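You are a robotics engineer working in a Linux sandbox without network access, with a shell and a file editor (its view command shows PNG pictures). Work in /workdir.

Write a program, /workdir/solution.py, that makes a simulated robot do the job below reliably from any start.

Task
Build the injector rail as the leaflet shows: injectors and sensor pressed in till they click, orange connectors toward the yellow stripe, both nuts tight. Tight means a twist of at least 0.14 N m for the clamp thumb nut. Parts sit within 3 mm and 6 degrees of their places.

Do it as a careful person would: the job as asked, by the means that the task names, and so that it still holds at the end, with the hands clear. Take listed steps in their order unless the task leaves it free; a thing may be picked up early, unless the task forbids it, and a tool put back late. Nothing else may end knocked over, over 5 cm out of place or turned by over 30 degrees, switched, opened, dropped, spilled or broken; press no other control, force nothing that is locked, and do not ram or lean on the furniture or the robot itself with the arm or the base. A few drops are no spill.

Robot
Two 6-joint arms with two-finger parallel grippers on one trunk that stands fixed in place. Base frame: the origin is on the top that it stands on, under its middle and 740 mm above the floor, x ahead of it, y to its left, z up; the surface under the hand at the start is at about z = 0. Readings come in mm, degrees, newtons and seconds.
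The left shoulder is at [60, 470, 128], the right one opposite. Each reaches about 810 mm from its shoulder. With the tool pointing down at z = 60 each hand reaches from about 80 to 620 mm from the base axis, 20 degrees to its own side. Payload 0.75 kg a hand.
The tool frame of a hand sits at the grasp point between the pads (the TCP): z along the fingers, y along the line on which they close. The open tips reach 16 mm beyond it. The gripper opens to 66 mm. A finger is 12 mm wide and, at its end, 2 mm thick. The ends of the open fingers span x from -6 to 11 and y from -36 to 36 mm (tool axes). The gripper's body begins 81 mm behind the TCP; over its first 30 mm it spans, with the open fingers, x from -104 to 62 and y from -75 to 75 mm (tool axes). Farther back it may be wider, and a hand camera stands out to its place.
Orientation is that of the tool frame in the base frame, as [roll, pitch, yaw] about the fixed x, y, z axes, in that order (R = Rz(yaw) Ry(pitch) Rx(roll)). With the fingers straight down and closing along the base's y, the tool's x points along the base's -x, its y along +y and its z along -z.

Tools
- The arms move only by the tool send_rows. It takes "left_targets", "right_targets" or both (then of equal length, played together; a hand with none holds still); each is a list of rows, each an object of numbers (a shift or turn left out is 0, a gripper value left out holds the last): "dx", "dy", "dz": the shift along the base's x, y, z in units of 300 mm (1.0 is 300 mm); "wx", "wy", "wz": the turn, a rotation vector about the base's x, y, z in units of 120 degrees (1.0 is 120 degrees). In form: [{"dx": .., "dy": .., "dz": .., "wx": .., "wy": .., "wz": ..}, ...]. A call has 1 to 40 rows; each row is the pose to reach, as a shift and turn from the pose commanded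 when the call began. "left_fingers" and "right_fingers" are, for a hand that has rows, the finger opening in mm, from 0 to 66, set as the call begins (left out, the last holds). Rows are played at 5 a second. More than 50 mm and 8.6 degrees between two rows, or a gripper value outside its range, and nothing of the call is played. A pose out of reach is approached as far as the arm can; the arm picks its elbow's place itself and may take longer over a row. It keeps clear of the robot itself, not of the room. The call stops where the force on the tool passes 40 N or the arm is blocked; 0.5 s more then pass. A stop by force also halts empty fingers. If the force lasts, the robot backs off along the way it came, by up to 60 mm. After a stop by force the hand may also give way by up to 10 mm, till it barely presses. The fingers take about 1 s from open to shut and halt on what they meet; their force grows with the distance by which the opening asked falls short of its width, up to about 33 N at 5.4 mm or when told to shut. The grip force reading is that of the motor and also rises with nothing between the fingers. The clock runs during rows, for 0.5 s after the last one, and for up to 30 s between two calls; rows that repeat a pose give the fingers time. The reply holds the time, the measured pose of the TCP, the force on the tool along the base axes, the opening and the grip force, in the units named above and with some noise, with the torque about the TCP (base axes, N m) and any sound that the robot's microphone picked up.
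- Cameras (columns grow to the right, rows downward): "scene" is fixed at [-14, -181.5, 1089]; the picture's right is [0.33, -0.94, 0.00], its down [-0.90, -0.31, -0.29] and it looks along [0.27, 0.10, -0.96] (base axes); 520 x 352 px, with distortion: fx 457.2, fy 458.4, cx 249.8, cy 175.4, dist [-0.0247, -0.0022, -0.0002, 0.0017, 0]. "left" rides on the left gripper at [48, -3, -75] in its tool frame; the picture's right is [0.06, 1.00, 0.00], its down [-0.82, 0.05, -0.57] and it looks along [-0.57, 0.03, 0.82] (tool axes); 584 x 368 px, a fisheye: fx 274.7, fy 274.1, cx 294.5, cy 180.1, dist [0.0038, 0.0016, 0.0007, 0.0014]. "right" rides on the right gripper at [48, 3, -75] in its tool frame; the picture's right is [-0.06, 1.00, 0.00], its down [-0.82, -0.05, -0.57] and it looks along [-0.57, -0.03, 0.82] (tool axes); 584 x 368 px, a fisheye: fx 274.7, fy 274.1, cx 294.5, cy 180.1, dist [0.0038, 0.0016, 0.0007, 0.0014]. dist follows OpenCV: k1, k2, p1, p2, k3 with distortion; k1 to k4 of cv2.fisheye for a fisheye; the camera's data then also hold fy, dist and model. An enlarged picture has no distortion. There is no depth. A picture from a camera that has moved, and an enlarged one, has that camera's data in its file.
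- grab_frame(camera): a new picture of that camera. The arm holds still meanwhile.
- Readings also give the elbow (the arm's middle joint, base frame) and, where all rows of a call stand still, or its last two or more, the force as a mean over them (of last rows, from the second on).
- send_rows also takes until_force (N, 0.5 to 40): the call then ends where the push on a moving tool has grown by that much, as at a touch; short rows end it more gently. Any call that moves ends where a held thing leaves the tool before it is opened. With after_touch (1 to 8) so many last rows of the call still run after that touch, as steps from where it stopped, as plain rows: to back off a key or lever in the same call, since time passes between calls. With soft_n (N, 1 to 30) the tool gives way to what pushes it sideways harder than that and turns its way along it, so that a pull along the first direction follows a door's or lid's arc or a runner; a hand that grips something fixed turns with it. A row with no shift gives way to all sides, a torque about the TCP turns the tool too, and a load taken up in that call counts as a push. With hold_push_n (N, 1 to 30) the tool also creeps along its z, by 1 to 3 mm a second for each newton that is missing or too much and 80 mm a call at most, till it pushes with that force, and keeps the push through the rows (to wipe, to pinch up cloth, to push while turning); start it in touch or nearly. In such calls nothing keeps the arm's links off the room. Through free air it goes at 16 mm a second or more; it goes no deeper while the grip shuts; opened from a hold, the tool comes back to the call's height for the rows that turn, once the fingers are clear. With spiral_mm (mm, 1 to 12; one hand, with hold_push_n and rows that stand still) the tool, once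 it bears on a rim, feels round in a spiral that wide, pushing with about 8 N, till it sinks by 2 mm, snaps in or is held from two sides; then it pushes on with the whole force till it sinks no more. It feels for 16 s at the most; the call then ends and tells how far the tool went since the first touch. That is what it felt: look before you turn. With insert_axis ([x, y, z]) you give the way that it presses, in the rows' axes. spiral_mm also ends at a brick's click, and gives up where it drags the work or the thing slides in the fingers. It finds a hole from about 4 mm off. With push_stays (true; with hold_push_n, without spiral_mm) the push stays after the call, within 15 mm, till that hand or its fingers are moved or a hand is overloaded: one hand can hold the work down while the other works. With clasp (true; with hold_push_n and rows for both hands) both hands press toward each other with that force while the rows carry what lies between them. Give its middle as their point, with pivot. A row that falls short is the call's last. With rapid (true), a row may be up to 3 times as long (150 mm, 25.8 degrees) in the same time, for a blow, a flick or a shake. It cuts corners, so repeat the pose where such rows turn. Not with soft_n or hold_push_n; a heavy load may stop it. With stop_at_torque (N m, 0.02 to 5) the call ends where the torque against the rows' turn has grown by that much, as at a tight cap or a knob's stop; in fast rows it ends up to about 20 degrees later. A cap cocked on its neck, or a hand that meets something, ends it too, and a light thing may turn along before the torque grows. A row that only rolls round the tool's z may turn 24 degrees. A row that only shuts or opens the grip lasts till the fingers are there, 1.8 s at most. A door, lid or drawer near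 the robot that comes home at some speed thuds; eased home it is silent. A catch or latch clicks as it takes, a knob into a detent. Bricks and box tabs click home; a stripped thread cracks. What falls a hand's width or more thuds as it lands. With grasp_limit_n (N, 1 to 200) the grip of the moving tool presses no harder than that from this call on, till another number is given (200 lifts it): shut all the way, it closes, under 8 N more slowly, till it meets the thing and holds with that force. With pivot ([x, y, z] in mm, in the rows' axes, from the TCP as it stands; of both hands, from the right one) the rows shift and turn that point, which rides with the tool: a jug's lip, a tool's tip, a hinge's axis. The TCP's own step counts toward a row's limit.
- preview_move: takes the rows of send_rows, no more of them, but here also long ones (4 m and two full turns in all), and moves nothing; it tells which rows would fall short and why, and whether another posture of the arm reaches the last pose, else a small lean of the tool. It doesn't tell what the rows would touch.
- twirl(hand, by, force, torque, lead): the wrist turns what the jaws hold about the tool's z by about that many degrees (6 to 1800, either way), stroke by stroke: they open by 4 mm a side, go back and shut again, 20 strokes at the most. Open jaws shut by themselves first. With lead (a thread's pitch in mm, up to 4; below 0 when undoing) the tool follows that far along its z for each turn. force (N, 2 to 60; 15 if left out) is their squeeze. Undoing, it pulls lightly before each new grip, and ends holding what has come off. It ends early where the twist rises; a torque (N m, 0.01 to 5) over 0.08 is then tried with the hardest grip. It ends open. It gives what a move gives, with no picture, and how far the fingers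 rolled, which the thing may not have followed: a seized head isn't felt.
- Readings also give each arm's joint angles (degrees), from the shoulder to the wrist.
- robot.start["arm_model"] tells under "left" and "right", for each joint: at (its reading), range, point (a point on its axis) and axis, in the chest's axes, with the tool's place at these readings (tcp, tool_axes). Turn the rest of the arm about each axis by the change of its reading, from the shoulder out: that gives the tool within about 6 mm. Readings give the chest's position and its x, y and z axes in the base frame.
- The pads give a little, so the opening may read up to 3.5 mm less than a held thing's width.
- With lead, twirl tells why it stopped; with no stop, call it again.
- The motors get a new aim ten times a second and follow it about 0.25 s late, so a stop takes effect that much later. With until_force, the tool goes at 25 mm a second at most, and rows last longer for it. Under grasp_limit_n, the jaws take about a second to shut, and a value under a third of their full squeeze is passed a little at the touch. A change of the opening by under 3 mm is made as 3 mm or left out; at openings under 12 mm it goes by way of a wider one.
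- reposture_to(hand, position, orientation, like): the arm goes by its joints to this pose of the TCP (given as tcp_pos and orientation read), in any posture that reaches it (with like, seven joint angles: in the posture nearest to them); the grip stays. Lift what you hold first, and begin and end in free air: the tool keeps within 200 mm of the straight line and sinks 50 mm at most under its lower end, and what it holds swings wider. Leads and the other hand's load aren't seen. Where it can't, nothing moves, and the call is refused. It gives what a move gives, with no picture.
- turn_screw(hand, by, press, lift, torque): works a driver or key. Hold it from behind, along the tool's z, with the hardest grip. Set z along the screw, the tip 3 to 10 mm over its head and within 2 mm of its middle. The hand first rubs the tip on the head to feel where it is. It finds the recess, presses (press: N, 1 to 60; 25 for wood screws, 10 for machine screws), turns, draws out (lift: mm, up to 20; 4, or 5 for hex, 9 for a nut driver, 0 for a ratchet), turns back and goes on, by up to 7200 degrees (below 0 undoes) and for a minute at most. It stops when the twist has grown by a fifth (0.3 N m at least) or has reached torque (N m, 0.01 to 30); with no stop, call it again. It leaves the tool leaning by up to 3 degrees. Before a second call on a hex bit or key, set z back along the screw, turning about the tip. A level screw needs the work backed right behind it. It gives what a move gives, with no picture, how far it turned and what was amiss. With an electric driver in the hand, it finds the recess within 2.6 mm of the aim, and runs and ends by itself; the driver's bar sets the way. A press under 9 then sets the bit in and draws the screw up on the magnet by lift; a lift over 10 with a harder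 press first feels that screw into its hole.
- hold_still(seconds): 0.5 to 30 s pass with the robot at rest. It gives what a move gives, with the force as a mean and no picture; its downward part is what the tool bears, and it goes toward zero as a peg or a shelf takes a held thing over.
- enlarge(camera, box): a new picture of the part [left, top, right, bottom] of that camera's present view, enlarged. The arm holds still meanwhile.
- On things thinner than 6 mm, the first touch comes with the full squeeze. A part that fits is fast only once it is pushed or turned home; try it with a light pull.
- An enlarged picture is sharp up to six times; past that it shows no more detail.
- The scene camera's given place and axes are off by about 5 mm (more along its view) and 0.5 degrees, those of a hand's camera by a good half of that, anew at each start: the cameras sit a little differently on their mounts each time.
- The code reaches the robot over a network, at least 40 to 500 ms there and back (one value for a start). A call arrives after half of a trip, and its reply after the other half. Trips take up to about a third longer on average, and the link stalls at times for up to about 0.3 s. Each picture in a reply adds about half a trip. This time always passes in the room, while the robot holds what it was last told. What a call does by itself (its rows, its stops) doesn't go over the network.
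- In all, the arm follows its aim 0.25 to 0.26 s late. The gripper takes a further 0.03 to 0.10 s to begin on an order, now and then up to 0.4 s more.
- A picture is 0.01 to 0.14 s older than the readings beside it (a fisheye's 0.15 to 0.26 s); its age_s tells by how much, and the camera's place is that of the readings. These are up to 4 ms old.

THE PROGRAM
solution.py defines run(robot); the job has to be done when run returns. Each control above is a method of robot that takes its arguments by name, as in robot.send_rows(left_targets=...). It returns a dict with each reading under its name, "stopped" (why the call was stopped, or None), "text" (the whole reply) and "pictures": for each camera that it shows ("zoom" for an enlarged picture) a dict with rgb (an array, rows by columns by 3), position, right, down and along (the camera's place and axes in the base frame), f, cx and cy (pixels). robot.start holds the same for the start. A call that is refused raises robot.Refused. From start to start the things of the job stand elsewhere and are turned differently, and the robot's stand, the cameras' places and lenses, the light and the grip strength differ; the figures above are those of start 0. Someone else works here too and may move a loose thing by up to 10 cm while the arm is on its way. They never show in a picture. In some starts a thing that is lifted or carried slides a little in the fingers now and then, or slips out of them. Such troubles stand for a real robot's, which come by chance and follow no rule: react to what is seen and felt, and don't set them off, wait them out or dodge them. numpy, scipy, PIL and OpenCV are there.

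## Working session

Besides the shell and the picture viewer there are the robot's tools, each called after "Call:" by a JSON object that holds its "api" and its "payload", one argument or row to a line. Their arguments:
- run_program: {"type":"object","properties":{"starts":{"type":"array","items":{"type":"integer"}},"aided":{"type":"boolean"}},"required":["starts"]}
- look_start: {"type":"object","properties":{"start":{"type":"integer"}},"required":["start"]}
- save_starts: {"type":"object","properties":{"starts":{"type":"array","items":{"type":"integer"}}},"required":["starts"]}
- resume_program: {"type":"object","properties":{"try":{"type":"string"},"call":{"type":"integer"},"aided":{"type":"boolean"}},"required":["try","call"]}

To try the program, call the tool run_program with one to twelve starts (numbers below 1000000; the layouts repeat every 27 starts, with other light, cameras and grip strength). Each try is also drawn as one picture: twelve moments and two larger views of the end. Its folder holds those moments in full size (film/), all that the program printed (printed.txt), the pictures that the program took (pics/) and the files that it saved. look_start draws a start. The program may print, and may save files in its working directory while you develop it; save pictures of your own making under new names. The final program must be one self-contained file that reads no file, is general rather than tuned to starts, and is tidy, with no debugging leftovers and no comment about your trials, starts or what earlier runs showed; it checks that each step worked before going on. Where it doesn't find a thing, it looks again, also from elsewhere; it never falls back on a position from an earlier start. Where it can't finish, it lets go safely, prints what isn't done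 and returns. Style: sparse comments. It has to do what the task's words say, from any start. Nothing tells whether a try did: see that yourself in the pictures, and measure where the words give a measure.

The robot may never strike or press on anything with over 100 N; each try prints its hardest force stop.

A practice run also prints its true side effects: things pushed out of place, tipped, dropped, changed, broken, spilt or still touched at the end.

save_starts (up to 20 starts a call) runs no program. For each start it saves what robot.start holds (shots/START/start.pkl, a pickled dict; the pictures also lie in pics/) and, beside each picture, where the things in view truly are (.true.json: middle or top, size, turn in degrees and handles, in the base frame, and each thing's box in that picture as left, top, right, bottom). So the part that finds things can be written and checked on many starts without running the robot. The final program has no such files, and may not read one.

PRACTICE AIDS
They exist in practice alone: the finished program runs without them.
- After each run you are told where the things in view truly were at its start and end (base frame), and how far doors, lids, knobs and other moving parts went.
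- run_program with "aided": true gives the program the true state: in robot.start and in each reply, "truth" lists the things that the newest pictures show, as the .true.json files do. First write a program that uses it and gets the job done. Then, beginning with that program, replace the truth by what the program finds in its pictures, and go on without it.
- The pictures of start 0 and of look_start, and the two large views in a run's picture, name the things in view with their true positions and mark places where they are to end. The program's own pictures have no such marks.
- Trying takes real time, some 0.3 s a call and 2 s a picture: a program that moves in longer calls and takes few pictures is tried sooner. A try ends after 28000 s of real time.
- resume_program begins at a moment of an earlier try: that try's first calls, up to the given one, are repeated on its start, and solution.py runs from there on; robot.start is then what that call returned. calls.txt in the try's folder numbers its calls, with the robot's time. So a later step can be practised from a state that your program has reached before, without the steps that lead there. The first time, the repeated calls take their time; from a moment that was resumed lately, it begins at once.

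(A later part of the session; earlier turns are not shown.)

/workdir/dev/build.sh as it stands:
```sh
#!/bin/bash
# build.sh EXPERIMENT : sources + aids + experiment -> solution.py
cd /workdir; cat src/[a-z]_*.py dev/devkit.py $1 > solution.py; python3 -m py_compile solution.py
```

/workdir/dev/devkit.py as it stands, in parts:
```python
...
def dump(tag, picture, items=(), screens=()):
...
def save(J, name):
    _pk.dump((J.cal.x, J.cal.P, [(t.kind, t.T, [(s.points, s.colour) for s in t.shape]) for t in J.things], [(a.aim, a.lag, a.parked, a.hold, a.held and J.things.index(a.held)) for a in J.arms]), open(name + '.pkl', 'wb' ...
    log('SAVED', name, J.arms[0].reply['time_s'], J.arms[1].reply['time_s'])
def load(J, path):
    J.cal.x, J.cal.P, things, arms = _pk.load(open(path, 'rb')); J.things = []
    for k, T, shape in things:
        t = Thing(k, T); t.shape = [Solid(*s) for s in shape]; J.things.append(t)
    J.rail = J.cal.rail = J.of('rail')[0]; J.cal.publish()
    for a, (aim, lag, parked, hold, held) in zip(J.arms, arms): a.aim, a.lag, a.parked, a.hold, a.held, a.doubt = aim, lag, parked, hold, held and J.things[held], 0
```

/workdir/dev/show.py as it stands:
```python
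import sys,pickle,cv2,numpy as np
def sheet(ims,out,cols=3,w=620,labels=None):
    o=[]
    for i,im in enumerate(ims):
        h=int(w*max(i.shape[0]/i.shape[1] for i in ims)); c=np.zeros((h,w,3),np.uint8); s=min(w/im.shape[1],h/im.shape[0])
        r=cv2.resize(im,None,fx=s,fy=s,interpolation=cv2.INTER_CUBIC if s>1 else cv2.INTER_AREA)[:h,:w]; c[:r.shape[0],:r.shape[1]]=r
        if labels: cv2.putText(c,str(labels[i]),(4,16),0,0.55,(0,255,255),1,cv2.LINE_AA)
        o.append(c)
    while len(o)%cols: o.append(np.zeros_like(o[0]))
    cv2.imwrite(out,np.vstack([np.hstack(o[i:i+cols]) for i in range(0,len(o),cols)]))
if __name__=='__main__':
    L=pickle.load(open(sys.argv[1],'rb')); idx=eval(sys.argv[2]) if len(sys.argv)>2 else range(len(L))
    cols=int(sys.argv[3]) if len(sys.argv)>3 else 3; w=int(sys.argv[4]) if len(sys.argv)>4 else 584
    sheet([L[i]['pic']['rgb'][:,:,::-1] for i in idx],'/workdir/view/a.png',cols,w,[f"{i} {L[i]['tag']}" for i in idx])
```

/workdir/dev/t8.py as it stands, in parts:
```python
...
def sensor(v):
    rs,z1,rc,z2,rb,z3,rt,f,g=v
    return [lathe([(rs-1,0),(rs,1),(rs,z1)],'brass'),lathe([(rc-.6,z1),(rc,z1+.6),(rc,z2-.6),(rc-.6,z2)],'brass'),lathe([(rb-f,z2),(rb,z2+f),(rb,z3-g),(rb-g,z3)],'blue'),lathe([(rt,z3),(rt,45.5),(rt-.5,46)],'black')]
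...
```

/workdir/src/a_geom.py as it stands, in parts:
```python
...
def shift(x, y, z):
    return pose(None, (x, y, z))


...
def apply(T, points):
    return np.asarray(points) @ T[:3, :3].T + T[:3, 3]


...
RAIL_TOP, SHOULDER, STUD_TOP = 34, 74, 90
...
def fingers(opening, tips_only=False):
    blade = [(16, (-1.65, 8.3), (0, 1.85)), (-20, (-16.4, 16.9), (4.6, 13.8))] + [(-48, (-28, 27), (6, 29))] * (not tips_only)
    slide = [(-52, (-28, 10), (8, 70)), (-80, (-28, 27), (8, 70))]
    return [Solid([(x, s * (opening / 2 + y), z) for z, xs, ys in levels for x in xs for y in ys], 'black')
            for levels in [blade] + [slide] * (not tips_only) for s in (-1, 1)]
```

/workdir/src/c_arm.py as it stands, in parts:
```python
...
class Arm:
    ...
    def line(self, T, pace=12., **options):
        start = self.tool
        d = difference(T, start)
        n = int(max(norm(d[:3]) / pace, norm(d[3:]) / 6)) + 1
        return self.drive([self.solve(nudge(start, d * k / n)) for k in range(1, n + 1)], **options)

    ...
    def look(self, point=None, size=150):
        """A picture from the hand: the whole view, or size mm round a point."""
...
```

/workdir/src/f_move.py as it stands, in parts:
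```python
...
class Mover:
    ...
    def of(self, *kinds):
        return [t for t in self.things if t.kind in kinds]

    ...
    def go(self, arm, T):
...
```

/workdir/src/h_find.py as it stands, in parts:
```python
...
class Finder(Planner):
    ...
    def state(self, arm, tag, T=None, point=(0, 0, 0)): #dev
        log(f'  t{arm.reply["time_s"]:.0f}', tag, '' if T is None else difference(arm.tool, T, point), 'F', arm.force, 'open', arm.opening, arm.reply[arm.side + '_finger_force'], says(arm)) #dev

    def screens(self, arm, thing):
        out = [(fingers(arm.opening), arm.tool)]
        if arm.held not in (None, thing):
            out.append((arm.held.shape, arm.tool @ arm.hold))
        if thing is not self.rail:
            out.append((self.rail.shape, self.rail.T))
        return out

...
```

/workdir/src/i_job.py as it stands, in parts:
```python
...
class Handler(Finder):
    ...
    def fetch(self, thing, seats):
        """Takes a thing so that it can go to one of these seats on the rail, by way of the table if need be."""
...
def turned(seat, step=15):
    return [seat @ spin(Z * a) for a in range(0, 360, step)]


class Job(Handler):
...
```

```bash
cd /workdir; cat src/h_find.py src/i_job.py; cat dev/devkit.py dev/x2.py dev/x3.py dev/sh.py dev/raw.py dev/p.sh
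```

```text
# ---------------------------------------------------------------- finding and measuring


class Finder(Planner):
    def __init__(self, robot):
        super().__init__(robot)
        self.things += truth_things(robot.start['truth'])
        self.rail = self.of('rail')[0]
        self.cal = Calibration(self.arms, self.rail)

    def state(self, arm, tag, T=None, point=(0, 0, 0)): #dev
        log(f'  t{arm.reply["time_s"]:.0f}', tag, '' if T is None else difference(arm.tool, T, point), 'F', arm.force, 'open', arm.opening, arm.reply[arm.side + '_finger_force'], says(arm)) #dev

    def screens(self, arm, thing):
        out = [(fingers(arm.opening), arm.tool)]
        if arm.held not in (None, thing):
            out.append((arm.held.shape, arm.tool @ arm.hold))
        if thing is not self.rail:
            out.append((self.rail.shape, self.rail.T))
        return out

    def measure(self, arm, thing, guess, reach, spread, picture=None):
        quiet = picture is not None and thing.kind == 'seal' #dev
        picture = picture or arm.look(apply(guess, thing.centre), 2 * thing.radius + 2 * reach + 16)
        fit = Fit(thing.shape, guess, picture, self.screens(arm, thing), reach, spread)
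        if quiet: return fit #dev
        n = dump(thing.kind, picture, [(thing.shape, fit.T)], self.screens(arm, thing)) #dev
        log(f'  #{n}', thing.kind, '%.2f' % fit.score, fit.count, difference(fit.T, guess, getattr(fit, 'centre', (0, 0, 0))), *['%s %.1f' % kv for kv in getattr(fit, 'by_colour', {}).items()]) #dev
        return fit

    def locate(self, arm, t):
        if t.T[2, 3] < 25: refresh(self, arm, t)
        if t.kind == 'injector' and not upright(t.T):
            pic = arm.look(t.middle, 130); best = None
            for flip in (0, 180):
                for roll in (0, 200):
                    g = nudge(t.T, np.r_[0, 0, 0, 0, 0, flip], t.centre); g = g @ shift(0, 7, 0) @ spin(Z * roll) @ shift(0, -7, 0) if roll else g
                    g[2, 3] = 11
                    if g[2, 1] > 0: g = g @ spin(Z * 20 * np.sign(-g[2, 0]))
                    f = Fit(t.shape, g, pic, self.screens(arm, t), reach=10, spread=spread_along(turn(Z * heading(g[:3, 2])), (8, 8, 1, 3, .5, 6)))
                    f.rank = f.score + getattr(f, 'by_colour', {}).get('orange', 0)
                    if best is None or f.rank > best.rank: best = f
            t.T = best.T
        ax = turn(Z * heading(t.T[:3, 2]))
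        t.T = self.measure(arm, t, t.T, 10, spread_along(ax, ((8, 8, 2, .5, .5, .1) if t.T[2, 2] > .99 else (3, 3, 1, 5, 5, .1)) if upright(t.T) and t.kind != 'bar' else (8, 8, .3, .5 + 2.5 * (t.kind == 'injector'), .5, 6))).T

    def check_hold(self, arm):
        """Measures how the thing sits in the fingers, between whose pads it can only slide and swivel."""
        thing, shape = arm.held, arm.held.shape
        if thing.kind == 'seal':
            squash = inv(arm.hold) @ np.diag([1, min(1, (arm.opening + .5) / 18), 1, 1]) @ arm.hold
            shape = [Solid(apply(squash, s.points), s.colour) for s in shape]
        picture = arm.look(apply(arm.tool @ arm.hold, thing.centre), 2 * thing.radius + 24)
        grasp = Z * GRIPS[thing.kind][0]
        fit = Fit(shape, arm.tool @ arm.hold, picture, self.screens(arm, thing), 3, spread_along(arm.tool, (1, .001, .5, .001, .15, .001)), grasp)
        n = dump(thing.kind, picture, [(shape, fit.T)], self.screens(arm, thing)) #dev
        log(f'  #{n} hold', '%.2f' % fit.score, fit.count, difference(inv(arm.tool) @ fit.T, arm.hold, grasp), *['%s %.1f' % kv for kv in getattr(fit, 'by_colour', {}).items()]) #dev
        arm.hold = inv(arm.tool) @ fit.T

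    def calibrate(self, arm):
        """Finds the arm's errors from the sight of its fingertips, and of the rail from several sides."""
        picture = arm.look(apply(arm.tool, (0, 0, 5)), 110)
        T = arm.tool
        for reach in (8, 1.5):
            fit = Fit(fingers(arm.opening, True), T, picture, reach=reach, spread=(4, 4, 4, .3, .3, .3))
            T = fit.T
        log(arm.side, 'fingers', fit.score, self.cal.update(arm, picture, fit, True), arm.error[9:]) #dev
        point = apply(self.rail.T, (15, 0, 20))
        outward, reach = (point - arm.base[:3, 3]) * (1, 1, 0), 30
        for yaw, pitch, roll, distance in ((0, 15, 0, 330), (0, -15, 0, 230), (70, 10, -20, 250), (140, 25, 0, 230), (-70, 10, 20, 250), (-140, 25, 0, 230)):
            for back in range(0, 300, 20):
                T = shift(*-back * unit(outward)) @ arm.view(point, distance, downward(heading(outward) + yaw, pitch, roll))
                T[2, 3] = max(T[2, 3], 135)
                if arm.reaches(T, 4) and self.room(arm, arm.solve(T)) >= 25:
                    break
            else:
                continue
            self.go(arm, T)
            picture = arm.look(point, 330)
            T = self.rail.T
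            for reach in (reach, 2.5):
                fit = Fit(self.rail.shape, T, picture, self.screens(arm, self.rail), reach, (15, 15, 15, 4, 4, 4))
                T = fit.T
            miss = difference(fit.T, self.rail.T) #dev
            used = fit.score > .6 and self.cal.update(arm, picture, fit)
            reach = 12 if used else 30
            log(f'  #{dump("cal", picture, [(self.rail.shape, fit.T)], self.screens(arm, self.rail))}', back, '%.2f' % fit.score, fit.count, miss, used) #dev
        log(arm.error, self.cal.x[30:]) #dev

    def sight_rail(self, arm, point, learn=False):
        """The rail's pose as this arm's camera sees it near one of its points."""
        picture = arm.look(apply(self.rail.T, point), 200)
        fit = self.measure(arm, self.rail, self.rail.T, 4, (2, 2, 1.5, .4, .4, .6), picture)
        seen = inv(picture.pose) @ fit.T
        if learn and fit.score > .6:
            self.cal.update(arm, picture, fit)
        return arm.tool @ arm.mount() @ seen
# ---------------------------------------------------------------- handling the parts

SEAT = {'seal': 29.5, 'injector': 13.5, 'sensor': 21, 'bar': SHOULDER, 'nut': SHOULDER + 8}


class Handler(Finder):
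    def pick(self, arm, thing, G):
        """Takes a thing by the grasp G; false if it did not lie as planned."""
        height, _, width, force = GRIPS[thing.kind]
        planned = thing.T
        arm.grip(width)
        self.go(arm, shift(0, 0, 25) @ planned @ G)
        self.locate(arm, thing)
        change = difference(thing.T, planned, thing.centre)
        T = thing.T @ G
        if norm(change[:3]) > 12 or norm(change[3:]) > 8 or not arm.reaches(T) or self.crowding(T, width, thing) == np.inf:
            log('  replan', change) #dev
            return False
        if not (arm.line(shift(0, 0, 12) @ T) and arm.line(T, 5) and arm.settle(T, across=1, along=.8)):
            self.state(arm, 'NOT at', T) #dev
        self.state(arm, 'at', T) #dev
        arm.grip(0, force, 6)
        self.state(arm, 'gripped', T) #dev
        arm.held, arm.hold = thing, inv(arm.tool) @ thing.T
        arm.hold = nudge(arm.hold, np.r_[0, -apply(arm.hold, Z * height)[1], 0, angles(swing(arm.hold[:3, 2], arm.hold[:3, 2] * (1, 0, 1)))], Z * height)
        arm.line(shift(0, 0, 25) @ T)
        self.check_hold(arm)
        return True

    def let_go(self, arm, rise=25):
        thing = arm.held
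        thing.T = arm.tool @ arm.hold
        arm.push(0)
        arm.grip(GRIPS[thing.kind][2] - 3, rows=3)
        arm.held = None
        arm.line(shift(0, 0, rise) @ arm.tool)

    def fetch(self, thing, seats):
        """Takes a thing so that it can go to one of these seats on the rail, by way of the table if need be."""
        for _ in range(8):
            targets = self.rail.T @ np.array(seats)
            plan = self.carry(thing, thing.T, targets, fine=True)
            relay = self.relay(thing, targets, plan[0] - 3 if plan else np.inf)
            cost, arm, G, target = relay or plan or self.give_up('no way to carry the ' + thing.kind)
            log('plan', thing.kind, 'relay' if relay else 'direct', arm.side, '%.1f' % cost, thing.middle, arm.solve(thing.T @ G), (thing.T @ G)[:3, 2], '->', target[:3, 3], arm.solve(target @ G), (target @ G)[:3, 2]) #dev
            seat = inv(self.rail.T) @ target
            if not self.pick(arm, thing, G):
                continue
            if not relay:
                return arm, seat
            self.go(arm, shift(0, 0, 20) @ target @ inv(arm.hold))
            self.check_hold(arm)
            arm.settle(target @ inv(arm.hold), across=5, along=1, tilt=2)
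            self.state(arm, 'laid', target @ inv(arm.hold)) #dev
            self.let_go(arm)
            self.locate(arm, thing)
        raise Trouble('could not get hold of the ' + thing.kind)

    def give_up(self, why):
        raise Trouble(why)

    def align(self, arm, entry, lift, across, tilt=1.):
        """Poises the held thing lift mm before its entry pose on the rail, as the camera sees both."""
        over = self.rail.T @ shift(0, 0, 14) @ entry @ inv(arm.hold)
        arm.line(over) if norm(difference(over, arm.tool)) < 20 else self.go(arm, over)
        for looks in range(6):
            if looks == 0:
                self.check_hold(arm)
            rail = self.sight_rail(arm, entry[:3, 3], learn=looks == 0)
            tip = arm.hold[:3, 3]
            T = arm.tool_at(arm.dipped(arm.solve(rail @ entry @ inv(arm.hold)), -lift, tip))
            self.state(arm, 'align', T, tip) #dev
            if arm.settle(T, tip, 1.3 * across, 1.3, 1.3 * tilt, tries=0):
                break
            arm.settle(T, tip, across, 1, tilt)
        return rail

    def height(self, arm, rail):
        """How high the held thing's origin is on the rail."""
        return (inv(rail) @ arm.tool @ arm.hold)[2, 3]

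    def lower(self, arm, rail, goal, force=3):
        """Dips the held thing to a height on the rail, or till it bears on something; gives what is left to go."""
        tip = arm.hold[:3, 3]
        arm.dip(self.height(arm, rail) - goal, tip)
        for more in (0, 1, 2):
            left = self.height(arm, rail) - goal
            self.state(arm, 'lower %.1f' % left) #dev
            if left < 1 or (more and arm.force[2] > force):
                break
            arm.dip(left + 1 + more, tip, relax=False)
        return self.height(arm, rail) - goal

    def mount(self, thing, seat):
        """Makes a thing a part of the rail's shape."""
        self.things.remove(thing)
        covered = [s for s in self.rail.shape if s.planes is None and norm(s.points.mean(0)[:2] - seat[:2, 3]) < 1]
        self.rail.shape = [s for s in self.rail.shape if s not in covered] + [Solid(apply(seat, s.points), s.colour) for s in thing.shape]
        self.cal.loosen_rail()


def turned(seat, step=15):
    return [seat @ spin(Z * a) for a in range(0, 360, step)]


class Job(Handler):
    def put_seal(self, thing, x):
        for _ in range(5):
            arm, seat = self.fetch(thing, turned(shift(x, 0, RAIL_TOP)))
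            rail = self.align(arm, shift(0, 0, -1) @ seat, 3.5, .45)
            self.lower(arm, rail, SEAT['seal'])
            self.state(arm, 'down', rail @ seat @ inv(arm.hold), arm.hold[:3, 3]) #dev
            self.let_go(arm)
            seat = shift(0, 0, SEAT['seal'] - RAIL_TOP) @ seat
            rail = self.sight_rail(arm, seat[:3, 3])
            picture = arm.look(apply(rail @ seat, thing.centre), 50)
            guesses = [seat] + [nudge(seat, np.r_[0, 0, 2, 25 * a], thing.centre) for a in ring(1, 0, n=6)]
            thing.T = max((self.measure(arm, thing, rail @ S, 2.5, (1.5, 1.5, 1.5, 10, 10, .1), picture) for S in guesses), key=lambda f: f.score).T
            found = inv(rail) @ thing.T
            log('SEAL', difference(found, seat, thing.centre), tr(arm, 'seal', thing.middle)) #dev
            if between(found[:3, 2], Z) < 8:
                return self.mount(thing, seat)
        raise Trouble('a seal does not sit in its port')

    def stand(self, thing, x, mouth):
        arm, seat = self.fetch(thing, turned(shift(x, 0, mouth)))
        for across, along in ((0, 0), (1.2, 0), (-1.2, 0), (0, 1.2), (0, -1.2)):
            side = (seat @ inv(arm.hold))[:3, 1]
            entry = shift(*(across * np.cross(side, Z) + along * side - Z)) @ seat
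            rail = self.align(arm, entry, 4, .5)
            left = self.lower(arm, rail, mouth - 6)
            self.state(arm, 'dipped', rail @ seat @ inv(arm.hold), arm.hold[:3, 3]) #dev
            if left < 2:
                break
            arm.line(shift(0, 0, 8) @ arm.tool)
        else:
            raise Trouble('the %s does not enter its port' % thing.kind)
        arm.line(rail @ shift(0, 0, SEAT[thing.kind] + 4 - mouth) @ seat @ inv(arm.hold), 3, learn=0)
        self.state(arm, 'down', rail @ seat @ inv(arm.hold), arm.hold[:3, 3]) #dev
        self.let_go(arm, 0)
        arm.line(arm.tool @ shift(0, 0, -25))
        thing.T = self.rail.T @ shift(0, 0, SEAT[thing.kind] + 1.5 - mouth) @ seat
        log('STOOD', tr(arm, thing.kind, thing.middle)) #dev

    def overhand(self, thing, poses, height, opening):
        """The arm and grasp with which the tool, coaxial over the thing, best follows it through these poses."""
        best = np.inf, None, None
        for arm in self.arms:
            for azimuth in range(0, 360, 10):
                G = pose(downward(azimuth), Z * (height + 16))
                tools = np.array(poses) @ G
                rolls = arm.solve(tools)[:, 5]
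                cost = self.strain(arm, tools, True).max() + 100 * (np.ptp(rolls) > 181) + arm.parked
                if cost < best[0]:
                    cost += max(self.crowding(T, opening, thing) for T in tools)
                if cost < best[0]:
                    best = cost, arm, G
        return best[1:] if best[1] else self.give_up('cannot reach over the ' + thing.kind)

    def press(self, thing, x):
        injector = thing.kind == 'injector'
        height, width = (65, 22) if injector else (40, 24)
        seat = shift(x, 0, SEAT[thing.kind]) @ spin(Z * 180)
        arm, G = self.overhand(thing, [thing.T] + [self.rail.T @ seat] * injector, height, width)
        arm.grip(width)
        self.go(arm, shift(0, 0, 28) @ thing.T @ G)
        rail = self.sight_rail(arm, seat[:3, 3], learn=True)
        thing.T = self.measure(arm, thing, rail @ inv(self.rail.T) @ thing.T, 4, (1, 1, 2, 1.5, 1.5, 8 if injector else .1)).T
        stood = inv(rail) @ thing.T
        log('   stands', stood[:3, 3], stood[:3, 2], heading(stood[:3, 0])) #dev
        T = rail @ shift(x, 0, stood[2, 3]) @ spin(Z * heading(stood[:3, 0])) @ G
        arm.line(T, 5)
        arm.settle(T, across=.5)
        arm.grip(0, 200, 5)
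        self.state(arm, 'gripped', T) #dev
        if injector:
            by = wrap(heading(stood[:3, 0]) - 180)
            arm.drive([arm.q + ROLL_JOINT * by], learn=0)
            self.state(arm, 'turned %.0f' % by, T) #dev
            fit = self.measure(arm, thing, rail @ shift(0, 0, stood[2, 3] - seat[2, 3]) @ seat, 3, (1, 1, 1, 1, 1, 8))
            log('   truth', tr(arm, thing.kind, thing.middle)) #dev
        T, arm.heard = arm.tool, ''
        for force in (6, 12, 18, 24, 30, 34):
            arm.push(force)
            self.state(arm, 'push %d' % force, T) #dev
            if arm.heard:
                break
        arm.push(0)
        self.state(arm, 'eased', T) #dev
        arm.grip(width, rows=3)
        arm.line(shift(0, 0, 28) @ T)
        rail = self.sight_rail(arm, seat[:3, 3])
        thing.T = self.measure(arm, thing, rail @ seat, 4, (1, 1, 2, 1.5, 1.5, 8 if injector else .1)).T
        stood = inv(rail) @ thing.T
        log('PRESSED', arm.heard, stood[:3, 3], stood[:3, 2], heading(stood[:3, 0]), tr(arm, thing.kind, thing.middle), tr(arm, 'rail', thing.middle)) #dev
        self.mount(thing, seat)
# ---- development aids
import pickle as _pk, os as _os, time as _time
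np.set_printoptions(precision=2, suppress=True, linewidth=200)
_F = open('out.txt', 'w', buffering=1); _N = [0]; _os.makedirs('dbg', exist_ok=True)
def log(*a): print(*a, file=_F)
def dump(tag, picture, items=(), screens=()):
    im = np.ascontiguousarray(picture.rgb[:, :, ::-1]); eye = inv(picture.pose)
    for (shape, T), col in zip(items, [(0, 255, 255), (255, 255, 0), (255, 0, 255), (0, 255, 0)] * 9):
        for x, y in outline(shape, eye @ T, picture, [(s, eye @ S) for s, S in screens])[1]:
            cv2.circle(im, (int(x * 16), int(y * 16)), 10, col, -1, cv2.LINE_AA, 4)
    _N[0] += 1; name = f'dbg/{_N[0]:03d}_{tag.replace(" ", "_")}'
    cv2.imwrite(name + '.jpg', im, [1, 92])
    _pk.dump(dict(data=picture.data, pose=picture.pose, items=[T for _, T in items], screens=screens and [S for _, S in screens]), open(name + '.pkl', 'wb'))
    return _N[0]
def truth_things(truth):
    out = []
    for t in truth:
        c, yaw, n = np.array(t['centre']), t['yaw'], t['name']; flat = pose(turn(Z * yaw), c * [1, 1, 0])
        if n == 'injector rail body': out.append(Thing('rail', flat @ shift(-12.5, 0, 0)))
        elif n == 'injector seal': out.append(Thing('seal', flat))
        elif n == 'clamp bar': out.append(Thing('bar', flat))
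        elif n == 'clamp thumb nut': out.append(Thing('nut', flat))
        elif n == 'injector block': out.append(Thing('long block', flat))
        elif n == 'sensor block': out.append(Thing('square block', flat))
        elif n == 'leaflet': out.append(Thing('leaflet', flat @ shift(0, -96.5, 0)))
        elif n == 'gas injector': out.append(Thing('injector', flat @ shift(0, 0, 11) @ spin(-Z * 90) @ spin(Y * 90) @ spin(-Z * 10) @ shift(0, -7, -39)))
        elif n == 'pressure sensor': out.append(Thing('sensor', flat @ shift(0, 0, 10.4) @ spin(Y * 90) @ shift(0, 0, -23)))
    return out
NAMES = {'seal': 'injector seal', 'injector': 'gas injector', 'sensor': 'pressure sensor', 'bar': 'clamp bar', 'nut': 'clamp thumb nut', 'rail': 'injector rail body'}
def tr(arm, kind, p):
    c = [t for t in arm.robot.grab_frame(camera=arm.side).get('truth', []) if t['name'] == NAMES[kind]]
    if not c: return None
    t = min(c, key=lambda t: norm(np.array(t['centre'][:2]) - p[:2])); return t['centre'], t['yaw'], t.get('tilt')
def says(arm): return ' | '.join(l for l in arm.reply['text'].split('\n') if not l.startswith(('left', 'right', 'chest', 'time_s')))
def refresh(J, arm, t):
    c = [u for u in truth_things(arm.robot.grab_frame(camera='scene')['truth'] + arm.robot.grab_frame(camera=arm.side)['truth']) if u.kind == t.kind and all(norm(u.middle - o.middle) > 15 for o in J.others(t)) and J.rail.distance(u.middle[None]) > 5]
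    u = min(c, key=lambda u: norm(u.middle - t.middle))
    if norm(u.middle - t.middle) > 20: t.T = u.T; log('moved'); return True
def save(J, name):
    _pk.dump((J.cal.x, J.cal.P, [(t.kind, t.T, [(s.points, s.colour) for s in t.shape]) for t in J.things], [(a.aim, a.lag, a.parked, a.hold, a.held and J.things.index(a.held)) for a in J.arms]), open(name + '.pkl', 'wb'))
    log('SAVED', name, J.arms[0].reply['time_s'], J.arms[1].reply['time_s'])
def load(J, path):
    J.cal.x, J.cal.P, things, arms = _pk.load(open(path, 'rb')); J.things = []
    for k, T, shape in things:
        t = Thing(k, T); t.shape = [Solid(*s) for s in shape]; J.things.append(t)
    J.rail = J.cal.rail = J.of('rail')[0]; J.cal.publish()
    for a, (aim, lag, parked, hold, held) in zip(J.arms, arms): a.aim, a.lag, a.parked, a.hold, a.held, a.doubt = aim, lag, parked, hold, held and J.things[held], 0
def run(robot):
    J = Job(robot)
    for a in J.arms: J.park(a)
    for a in J.arms: J.calibrate(a)
    for x in PORTS: J.put_seal(min(J.of('seal'), key=lambda t: t.middle[1]), x)
    save(J, 'seals')
    for x in PORTS:
        t = min(J.of('injector'), key=lambda t: t.middle[1]); J.stand(t, x, 40.5); J.press(t, x)
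    t = J.of('sensor')[0]; J.stand(t, 128, 34); J.press(t, 128)
    save(J, 'sensor')
def run(robot):
    J = Job(robot)
    for a in J.arms: J.park(a)
    a = J.arms[0]
    for T in (pose(downward(-60), (330, 130, 90)), pose(downward(-90), (286, 20, 120)), pose(downward(30), (286, 20, 120)), pose(downward(-60), (400, 400, 200))):
        J.go(a, T); log('pose', T[:3, 3])
        for k in range(2):
            a.line(nudge(T, np.array([1., 1, -3 * k - 3, 0, 0, 0]))); T0 = a.tool
            r = robot.grab_frame(camera='left'); p = Picture(r['pictures']['left'])
            log('  frame', difference(p.given @ inv(a.bracket), T0), 'left_tcp_pos' in r, r.get('time_s'))
            a.look(apply(T, (0, 0, 0)), 100); log('  zoom ', difference(a.tool, T0))
            a.look(apply(T, (0, 0, 0)), 100); log('  zoom ', difference(a.tool, T0))
            a.note(robot.hold_still(seconds=.5)); log('  still', difference(a.tool, T0))
            a.note(robot.hold_still(seconds=5)); log('  still', difference(a.tool, T0))
import sys,glob,cv2,os
from show import sheet
run=sys.argv[1]; run=sorted(glob.glob('/workdir/runs/*'))[-1] if run=='last' else sorted(glob.glob(f'/workdir/runs/*{run}*'))[-1]
fs=sorted(glob.glob(run+'/dbg/*.jpg')); a=sys.argv[2]
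if a[0].isdigit() or a[0] in '[r-':
    idx=list(eval(a)); fs=[f for i in idx for f in fs if int(os.path.basename(f).split('_')[0])==(i if i>0 else len(fs)+1+i)]
else: fs=[f for f in fs if a in os.path.basename(f)]
cols=int(sys.argv[3]) if len(sys.argv)>3 else 4; w=int(sys.argv[4]) if len(sys.argv)>4 else 400
sheet([cv2.imread(f) for f in fs],'/workdir/view/a.png',cols,w,[os.path.basename(f)[:-4] for f in fs]); print(run,len(fs))
import sys,glob,cv2,pickle,numpy as np
from show import sheet
ims=[];names=[]
for a in sys.argv[3:]:
    run,i=a.split(':')[:2]; f=glob.glob(sorted(glob.glob(f'/workdir/runs/{run}*'))[-1]+f'/dbg/{int(i):03d}_*.pkl')[0]
    im=pickle.load(open(f,'rb'))['data']['rgb'][:,:,::-1].astype('f4')
    if a.count(':')>1:
        x,y,w=map(int,a.split(':')[2].split(',')); im=im[y:y+w,x:x+w]
    im=(255*(im/max(60,np.percentile(im,99.5)))**.7).clip(0,255).astype('u1'); ims.append(im); names.append(a)
sheet(ims,'/workdir/view/a.png',int(sys.argv[1]),int(sys.argv[2]),names)
#!/bin/bash
ls -d /workdir/runs/* | tail -${1:-1}
```

```bash
cd /workdir; ls runs/032_start15 runs/032_start15/film | head -60; tail -5 runs/032_start15/calls.txt; tail -30 runs/032_start15/out.txt; python3 -c "
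import json
t=json.load(open('shots/15/pics/000_scene.true.json')) if __import__('os').path.exists('shots/15/pics/000_scene.true.json') else None
print(t)
"; ls shots/15 shots/15/*
```

```text
runs/032_start15:
calls.txt
dbg
film
film.png
out.txt
pics
printed.txt
seals.pkl
sensor.pkl
solution.py

runs/032_start15/film:
00_0s.png
01_47s.png
02_84s.png
03_139s.png
04_191s.png
05_273s.png
06_355s.png
07_434s.png
08_533s.png
09_629s.png
10_723s.png
11_803s.png
467 802.3 s send_rows
468 802.3 s enlarge
469 802.6 s enlarge
470 802.8 s grab_frame
471 802.9 s grab_frame
plan sensor direct right 0.3 [  87.  -228.    10.4] [ 94.4   20.67 114.8  -11.02  81.42 -12.66] [ 0.23 -0.57 -0.79] -> [ 283.66 -160.26   34.02] [  33.74    2.3   137.59   84.25   40.99 -124.85] [ 0.01  0.79 -0.62]
  #92 sensor 0.74 184 [ 3.02 -0.71 -0.18 -0.03 -0.03  0.09] black 0.9 blue 0.8 brass 0.5
  t748 at [ 0.04  0.45  0.09 -0.08 -0.01  0.02] F [-0.5 -1.9 -1.1] open 31.5 0.0 
  t750 gripped [ 0.14  0.45 -0.01 -0.08 -0.01  0.02] F [-1.5  5.   0.6] open 19.8 19.5 
  #93 hold 0.71 177 [-0.35  0.    0.83 -0.   -0.    0.  ] black 0.9 blue 0.5 brass 0.8
  #94 hold 0.74 185 [-0.11  0.    0.14 -0.   -0.    0.  ] black 1.0 blue 0.5 brass 0.7
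  #95 rail 0.91 179 [ 0.4  -0.38  0.77 -0.05 -0.07 -0.19] yellow 1.0 red 0.9 orange 0.7 lit 1.0 black 0.5 brass 0.6
  t761 align [ 0.32 -0.23  8.37 -0.47  0.61 -0.19] F [ 2.3  0.8 -2.6] open 19.8 18.9 
  #96 rail 0.91 181 [-0.31 -0.38  0.16 -0.04 -0.04 -0.11] yellow 1.0 red 0.9 orange 0.6 lit 1.0 black 0.8 brass 0.4
  t763 align [ 0.46 -0.67 -0.51 -0.27  0.   -0.17] F [-0.2 -0.4 -2. ] open 19.8 19.1 
  #97 rail 0.90 169 [ 0.25 -0.5   0.31 -0.07 -0.08 -0.09] yellow 1.0 red 0.9 orange 0.5 lit 1.0 black 1.0 brass 0.3
  t768 align [-0.62 -0.05 -0.39 -0.25 -0.14  0.07] F [-1.1  0.9 -2.1] open 19.8 19.3 
  t771 lower 1.7  F [ 1.7  2.3 -0.6] open 19.8 18.8 
  t773 lower -0.5  F [-1.9 -2.6  1.3] open 19.8 18.8 
  t773 dipped [-0.67  0.27 -6.48 -0.58  0.26  0.04] F [-1.9 -2.6  1.3] open 19.8 18.8 
  t774 down [ 0.06  0.71 -8.88  0.02 -0.06  0.15] F [-0.5 -0.5 -1.1] open 19.8 18.7 
STOOD ([280.0, -158.0, 44.0], -89.0, 0)
  #98 rail 0.67 308 [-0.47 -0.22  0.9  -0.05 -0.16  0.05] yellow 1.0 red 0.9 orange 0.2 black 0.2 lit 0.4 brass 0.8
  #99 sensor 0.85 216 [-0.41 -0.9   0.63  0.62 -0.12  0.  ] black 0.7 blue 1.0 brass 0.6
   stands [128.53   0.02  23.14] [ 0.01 -0.    1.  ] 179.95805933412402
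  t792 gripped [ 0.36  0.31  0.06 -0.1  -0.04  0.09] F [3.5 4.  3.2] open 10.3 33.0 
  t793 push 6 [-0.  -0.2 -0.   0.   0.   0. ] F [0.3 0.5 2.5] open 10.3 32.7 
  t794 push 12 [-0.1 -0.3 -0.1  0.   0.   0. ] F [2.6 2.8 9.2] open 10.3 32.9 
  t796 push 18 [-0.3 -0.2 -0.2 -0.2 -0.2 -0. ] F [-0.1  0.4 12.5] open 10.3 32.6 
  t797 push 24 [ 0.01  0.21 -1.   -0.2  -0.3  -0.  ] F [ 2.5  4.6 18.8] open 10.3 32.9 heard: snap
  t799 eased [-0.09  0.21 -0.9  -0.2  -0.3  -0.  ] F [ 1.   3.1 -0.2] open 10.3 33.1 
  #100 rail 0.68 312 [ 0.12 -0.52  0.66 -0.17 -0.22  0.02] yellow 1.0 red 0.9 orange 0.2 lit 0.2 black 0.2 brass 0.9
  #101 sensor 0.86 219 [-0.24 -0.63  0.94  0.67  0.03  0.  ] black 0.8 blue 1.0 brass 0.6
PRESSED  snap [128.27  -0.25  21.96] [0.01 0.   1.  ] 179.99877351892448 ([280.0, -158.0, 43.0], -89.0, 0) ([280.0, -42.0, 45.0], -90.0, 0)
SAVED sensor 701.3 802.3
{'time_s': 0.0, 'things': [{'name': 'injector rail body', 'centre': [280.0, -42.0, 45.0], 'size': [301.0, 80.0, 90.0], 'yaw': -90.0, 'tilt': 0, 'foot_top_z': [0.0, 90.0], 'box': [223, 131, 332, 239]}, {'name': 'injector seal', 'centre': [89.0, 207.0, 6.0], 'size': [18.0, 18.0, 11.0], 'yaw': 158.0, 'tilt': 0, 'foot_top_z': [0.0, 11.0], 'box': [139, 156, 148, 164]}, {'name': 'injector seal', 'centre': [400.0, 319.0, 6.0], 'size': [18.0, 18.0, 11.0], 'yaw': 29.0, 'tilt': 0, 'foot_top_z': [0.0, 11.0], 'box': [207, 49, 214, 57]}, {'name': 'injector seal', 'centre': [194.0, 39.0, 6.0], 'size': [18.0, 18.0, 11.0], 'yaw': 57.0, 'tilt': 0, 'foot_top_z': [0.0, 11.0], 'box': [219, 176, 228, 185]}, {'name': 'injector seal', 'centre': [379.0, 84.0, 6.0], 'size': [18.0, 18.0, 11.0], 'yaw': -118.0, 'tilt': 0, 'foot_top_z': [0.0, 11.0], 'box': [263, 114, 271, 123]}, {'name': 'clamp bar', 'centre': [236.0, -240.0, 4.0], 'size':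 [212.0, 22.0, 8.0], 'yaw': -5.0, 'tilt': 0, 'foot_top_z': [0.0, 8.0], 'box': [282, 222, 360, 290]}, {'name': 'gas injector', 'centre': [221.0, 241.0, 10.0], 'size': [22.0, 36.0, 78.0], 'yaw': 170.0, 'tilt': 90, 'foot_top_z': [-4.0, 23.0], 'box': [167, 101, 188, 127]}, {'name': 'gas injector', 'centre': [375.0, -25.0, 10.0], 'size': [22.0, 36.0, 78.0], 'yaw': -164.0, 'tilt': 90, 'foot_top_z': [-4.0, 23.0], 'box': [284, 137, 314, 156]}, {'name': 'gas injector', 'centre': [476.0, 249.0, 10.0], 'size': [22.0, 36.0, 78.0], 'yaw': -163.0, 'tilt': 90, 'foot_top_z': [-4.0, 23.0]}, {'name': 'gas injector', 'centre': [177.0, -76.0, 10.0], 'size': [22.0, 36.0, 78.0], 'yaw': -24.0, 'tilt': 90, 'foot_top_z': [-4.0, 23.0], 'box': [241, 204, 262, 237]}, {'name': 'clamp thumb nut', 'centre': [466.0, -371.0, 8.0], 'size': [22.0, 22.0, 16.0], 'yaw': 101.0, 'tilt': 0, 'foot_top_z': [0.0, 16.0], 'box': [429, 222, 440, 233]}, {'name': 'clamp thumb nut', 'centre': [174.0, -148.0, 8.0], 'size': [22.0, 22.0, 16.0], 'yaw': -41.0, 'tilt': 0, 'foot_top_z': [0.0, 16.0], 'box': [268, 238, 278, 249]}, {'name': 'pressure sensor', 'centre': [87.0, -228.0, 11.0], 'size': [21.0, 21.0, 46.0], 'yaw': 112.0, 'tilt': 90, 'foot_top_z': [0.0, 21.0], 'box': [259, 291, 280, 305]}, {'name': 'injector block', 'centre': [315.0, 250.0, 16.0], 'size': [200.0, 70.0, 32.0], 'yaw': -90.0, 'tilt': 0, 'foot_top_z': [0.0, 32.0], 'box': [165, 51, 241, 126]}, {'name': 'leaflet', 'centre': [529.0, -125.0, 133.0], 'size': [420.0, 193.0, 265.0], 'yaw': -88.0, 'tilt': 0, 'foot_top_z': [0.0, 265.0], 'box': [282, 1, 513, 225]}, {'name': 'sensor block', 'centre': [360.0, -360.0, 10.0], 'size': [60.0, 60.0, 20.0], 'yaw': -90.0, 'tilt': 0, 'foot_top_z': [0.0, 20.0], 'box': [397, 236, 420, 275]}]}
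shots/15/start.pkl

shots/15:
pics
start.pkl

shots/15/pics:
000_left.json
000_left.png
000_left.true.json
000_right.json
000_right.png
000_right.true.json
000_scene.json
000_scene.png
000_scene.true.json
```

View /workdir/runs/032_start15/film.png

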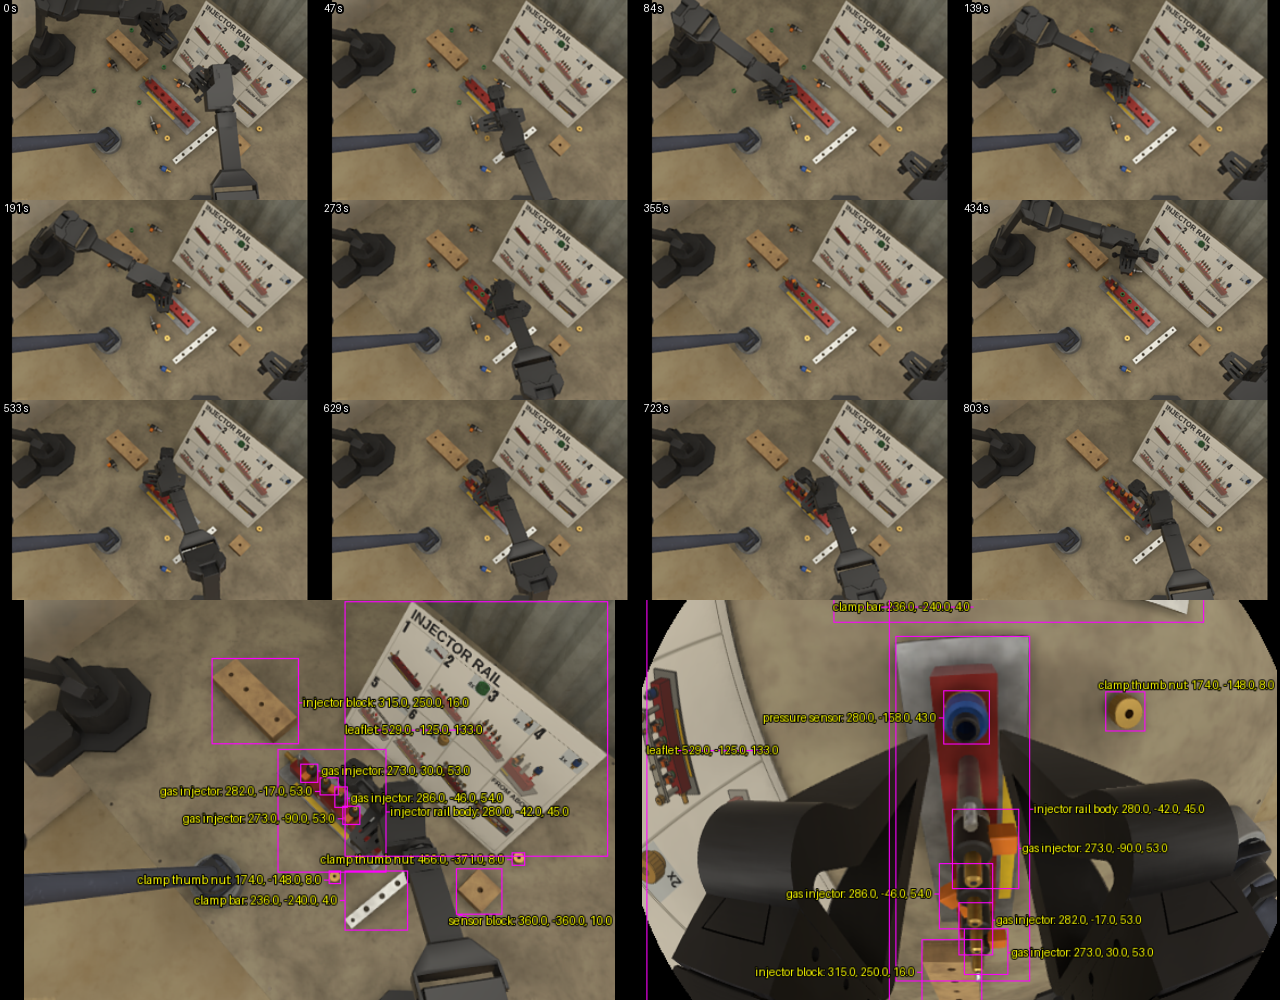

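```bash
cd /workdir; cat > dev/x4.py <<'EOF'
def run(robot):
    J = Job(robot); load(J, '/workdir/runs/032_start15/sensor.pkl')
    bar = J.of('bar')[0]
    arm, seat = J.fetch(bar, turned(shift(0, 0, STUD_TOP), 180))
    dump('lifted', arm.look(), [(bar.shape, arm.tool @ arm.hold)], J.screens(arm, bar))
    for d in ((0, 0, 14), (0, 25, 14), (0, -25, 14), (0, 45, 14), (0, 0, 50), (0, 0, 3)):
        J.go(arm, J.rail.T @ shift(*d) @ seat @ inv(arm.hold)) if d == (0, 0, 14) else arm.line(J.rail.T @ shift(*d) @ seat @ inv(arm.hold))
        p = arm.look(apply(arm.tool, (-20, 0, 15)), 400)
        dump('over', p, [(bar.shape, arm.tool @ arm.hold), (J.rail.shape, J.rail.T)], [(fingers(arm.opening), arm.tool)])
        J.state(arm, str(d))
    arm.line(shift(0, 0, 15) @ arm.tool)
    save(J, 'bar')
EOF
dev/build.sh dev/x4.py
```

```text
(no output)
```

Call:
{"api": "resume_program", "payload": {
  "try": "032_start15",
  "call": 471,
  "aided": true
}}

```text
start 15: the program crashed; ended at 803 s after 0 calls; force stops 0; side effects: none; picture: runs/033_start15/film.png
truly, at the start (base frame, mm): injector rail body middle [280.0, -42.0, 45.0], turned -90.0 degrees; injector seal middle [89.0, 207.0, 6.0], turned 158.0 degrees; injector seal middle [400.0, 319.0, 6.0], turned 29.0 degrees; injector seal middle [194.0, 39.0, 6.0], turned 57.0 degrees; injector seal middle [379.0, 84.0, 6.0], turned -118.0 degrees; clamp bar middle [236.0, -240.0, 4.0], turned -5.0 degrees; gas injector middle [221.0, 241.0, 10.0], turned 170.0 degrees; gas injector middle [375.0, -25.0, 10.0], turned -164.0 degrees; gas injector middle [476.0, 249.0, 10.0], turned -163.0 degrees; gas injector middle [177.0, -76.0, 10.0], turned -24.0 degrees; clamp thumb nut middle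 [466.0, -371.0, 8.0], turned 101.0 degrees; clamp thumb nut middle [174.0, -148.0, 8.0], turned -41.0 degrees; pressure sensor middle [87.0, -228.0, 11.0], turned 112.0 degrees; injector block middle [315.0, 250.0, 16.0], turned -90.0 degrees; leaflet middle [529.0, -125.0, 133.0], turned -88.0 degrees; sensor block middle [360.0, -360.0, 10.0], turned -90.0 degrees
truly, at the end (base frame, mm): injector rail body middle [280.0, -42.0, 45.0], turned -90.0 degrees; injector seal middle [280.0, -90.0, 35.0], turned -19.0 degrees; injector seal middle [280.0, 30.0, 35.0], turned -90.0 degrees; injector seal middle [280.0, -10.0, 35.0], turned 112.0 degrees; clamp bar middle [236.0, -240.0, 4.0], turned -5.0 degrees; gas injector middle [286.0, -46.0, 54.0], turned 127.0 degrees; gas injector middle [282.0, -17.0, 53.0], turned 12.0 degrees; gas injector middle [273.0, -90.0, 53.0], turned -89.0 degrees; gas injector middle [273.0, 30.0, 53.0], turned -89.0 degrees; clamp thumb nut middle [466.0, -371.0, 8.0], turned 101.0 degrees; clamp thumb nut middle [174.0, -148.0, 8.0], turned -41.0 degrees; pressure sensor middle [280.0, -158.0, 43.0], turned -89.0 degrees; sensor block middle [360.0, -360.0, 10.0], turned -90.0 degrees; leaflet middle [529.0, -125.0, 133.0], turned -88.0 degrees; injector block middle [315.0, 250.0, 16.0], turned -90.0 degrees
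Traceback (most recent call last):
  File "solution.py", line 1122, in run
    J = Job(robot); load(J, '/workdir/runs/032_start15/sensor.pkl')
  File "solution.py", line 786, in __init__
    super().__init__(robot)
    ~~~~~~~~~~~~~~~~^^^^^^^
  File "solution.py", line 605, in __init__
    self.arms = [Arm(robot, 'left'), Arm(robot, 'right')]
                 ~~~^^^^^^^^^^^^^^^
  File "solution.py", line 325, in __init__
    self.lens = Picture(robot.start['pictures'][side])
                        ~~~~~~~~~~~~~~~~~~~~~~~^^^^^^
KeyError: 'left'
```

```bash
cd /workdir; cat >> dev/devkit.py <<'EOF'
def resumed(robot, path):
    s = dict(robot.hold_still(seconds=.5)); s['pictures'] = {}; s['truth'] = []
    for c in ('left', 'right', 'scene'):
        r = robot.grab_frame(camera=c); s['pictures'][c] = r['pictures'][c]
    s['truth'] = [dict(name='injector rail body', centre=[0, 0, 0], yaw=0)]
    robot.start = s
    J = Job(robot); load(J, path); return J
EOF
sed -i "s|J = Job(robot); load(J, '/workdir/runs/032_start15/sensor.pkl')|J = resumed(robot, '/workdir/runs/032_start15/sensor.pkl')|" dev/x4.py; dev/build.sh dev/x4.py
```

```text
(no output)
```

Call:
{"api": "resume_program", "payload": {
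  "try": "032_start15",
  "call": 471,
  "aided": true
}}

```text
start 15: the program ran to its end; ended at 839 s after 28 calls; force stops 0; side effects: ir bar is still touched; picture: runs/034_start15/film.png
truly, at the start (base frame, mm): injector rail body middle [280.0, -42.0, 45.0], turned -90.0 degrees; injector seal middle [89.0, 207.0, 6.0], turned 158.0 degrees; injector seal middle [400.0, 319.0, 6.0], turned 29.0 degrees; injector seal middle [194.0, 39.0, 6.0], turned 57.0 degrees; injector seal middle [379.0, 84.0, 6.0], turned -118.0 degrees; clamp bar middle [236.0, -240.0, 4.0], turned -5.0 degrees; gas injector middle [221.0, 241.0, 10.0], turned 170.0 degrees; gas injector middle [375.0, -25.0, 10.0], turned -164.0 degrees; gas injector middle [476.0, 249.0, 10.0], turned -163.0 degrees; gas injector middle [177.0, -76.0, 10.0], turned -24.0 degrees; clamp thumb nut middle [466.0, -371.0, 8.0], turned 101.0 degrees; clamp thumb nut middle [174.0, -148.0, 8.0], turned -41.0 degrees; pressure sensor middle [87.0, -228.0, 11.0], turned 112.0 degrees; injector block middle [315.0, 250.0, 16.0], turned -90.0 degrees; leaflet middle [529.0, -125.0, 133.0], turned -88.0 degrees; sensor block middle [360.0, -360.0, 10.0], turned -90.0 degrees
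truly, at the end (base frame, mm): injector rail body middle [280.0, -42.0, 45.0], turned -90.0 degrees; injector seal middle [280.0, 30.0, 35.0], turned -90.0 degrees; clamp bar middle [280.0, -30.0, 111.0], turned -90.0 degrees; gas injector middle [286.0, -46.0, 54.0], turned 127.0 degrees; gas injector middle [282.0, -17.0, 53.0], turned 12.0 degrees; gas injector middle [273.0, -90.0, 53.0], turned -89.0 degrees; gas injector middle [273.0, 30.0, 53.0], turned -89.0 degrees; clamp thumb nut middle [466.0, -371.0, 8.0], turned 101.0 degrees; clamp thumb nut middle [174.0, -148.0, 8.0], turned -41.0 degrees; leaflet middle [529.0, -125.0, 133.0], turned -88.0 degrees; injector block middle [315.0, 250.0, 16.0], turned -90.0 degrees; sensor block middle [360.0, -360.0, 10.0], turned -90.0 degrees
```

```bash
cd /workdir; cat $(dev/p.sh)/out.txt; cd dev; python3 sh.py last "range(1,12)" 3 600
```

```text
plan bar direct right 0.0 [ 236. -240.    4.] [ 52.57   2.74 130.83   0.15  46.57  57.21] [ 0.  0. -1.] -> [284.24 -32.35  90.03] [ 63.19  28.34  72.52   0.15  79.27 153.28] [ 0.  0. -1.]
  #1 bar 1.00 215 [ 2.63 -2.5   0.08 -0.03 -0.16 -0.13] steel 1.0 lit 1.0
  t815 at [ 0.1  -0.03 -0.43 -0.11  0.21  0.06] F [-1.  -0.6 -1.1] open 33.4 0.1 
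  t817 gripped [ 0.2   0.17 -0.23 -0.11  0.21  0.06] F [-0.9 -0.8  0.9] open 21.7 12.6 
  #2 hold 0.93 204 [-0.28 -0.   -0.2  -0.   -0.03 -0.  ] steel 1.0 lit 0.8
  t826 (0, 0, 14)  F [-0.7 -2.5 -2.8] open 21.7 12.8 
  t828 (0, 25, 14)  F [ 2.8  2.8 -0.2] open 21.7 12.5 
  t830 (0, -25, 14)  F [-1.1 -3.6 -2.8] open 21.7 12.6 
  t833 (0, 45, 14)  F [ 1.8  2.9 -0.4] open 21.7 12.6 
  t835 (0, 0, 50)  F [ 0.   0.3 -2.4] open 21.7 12.6 
  t837 (0, 0, 3)  F [4.3 6.7 0.3] open 21.7 12.8 
SAVED bar 804.0 838.7
/workdir/runs/034_start15 9
```

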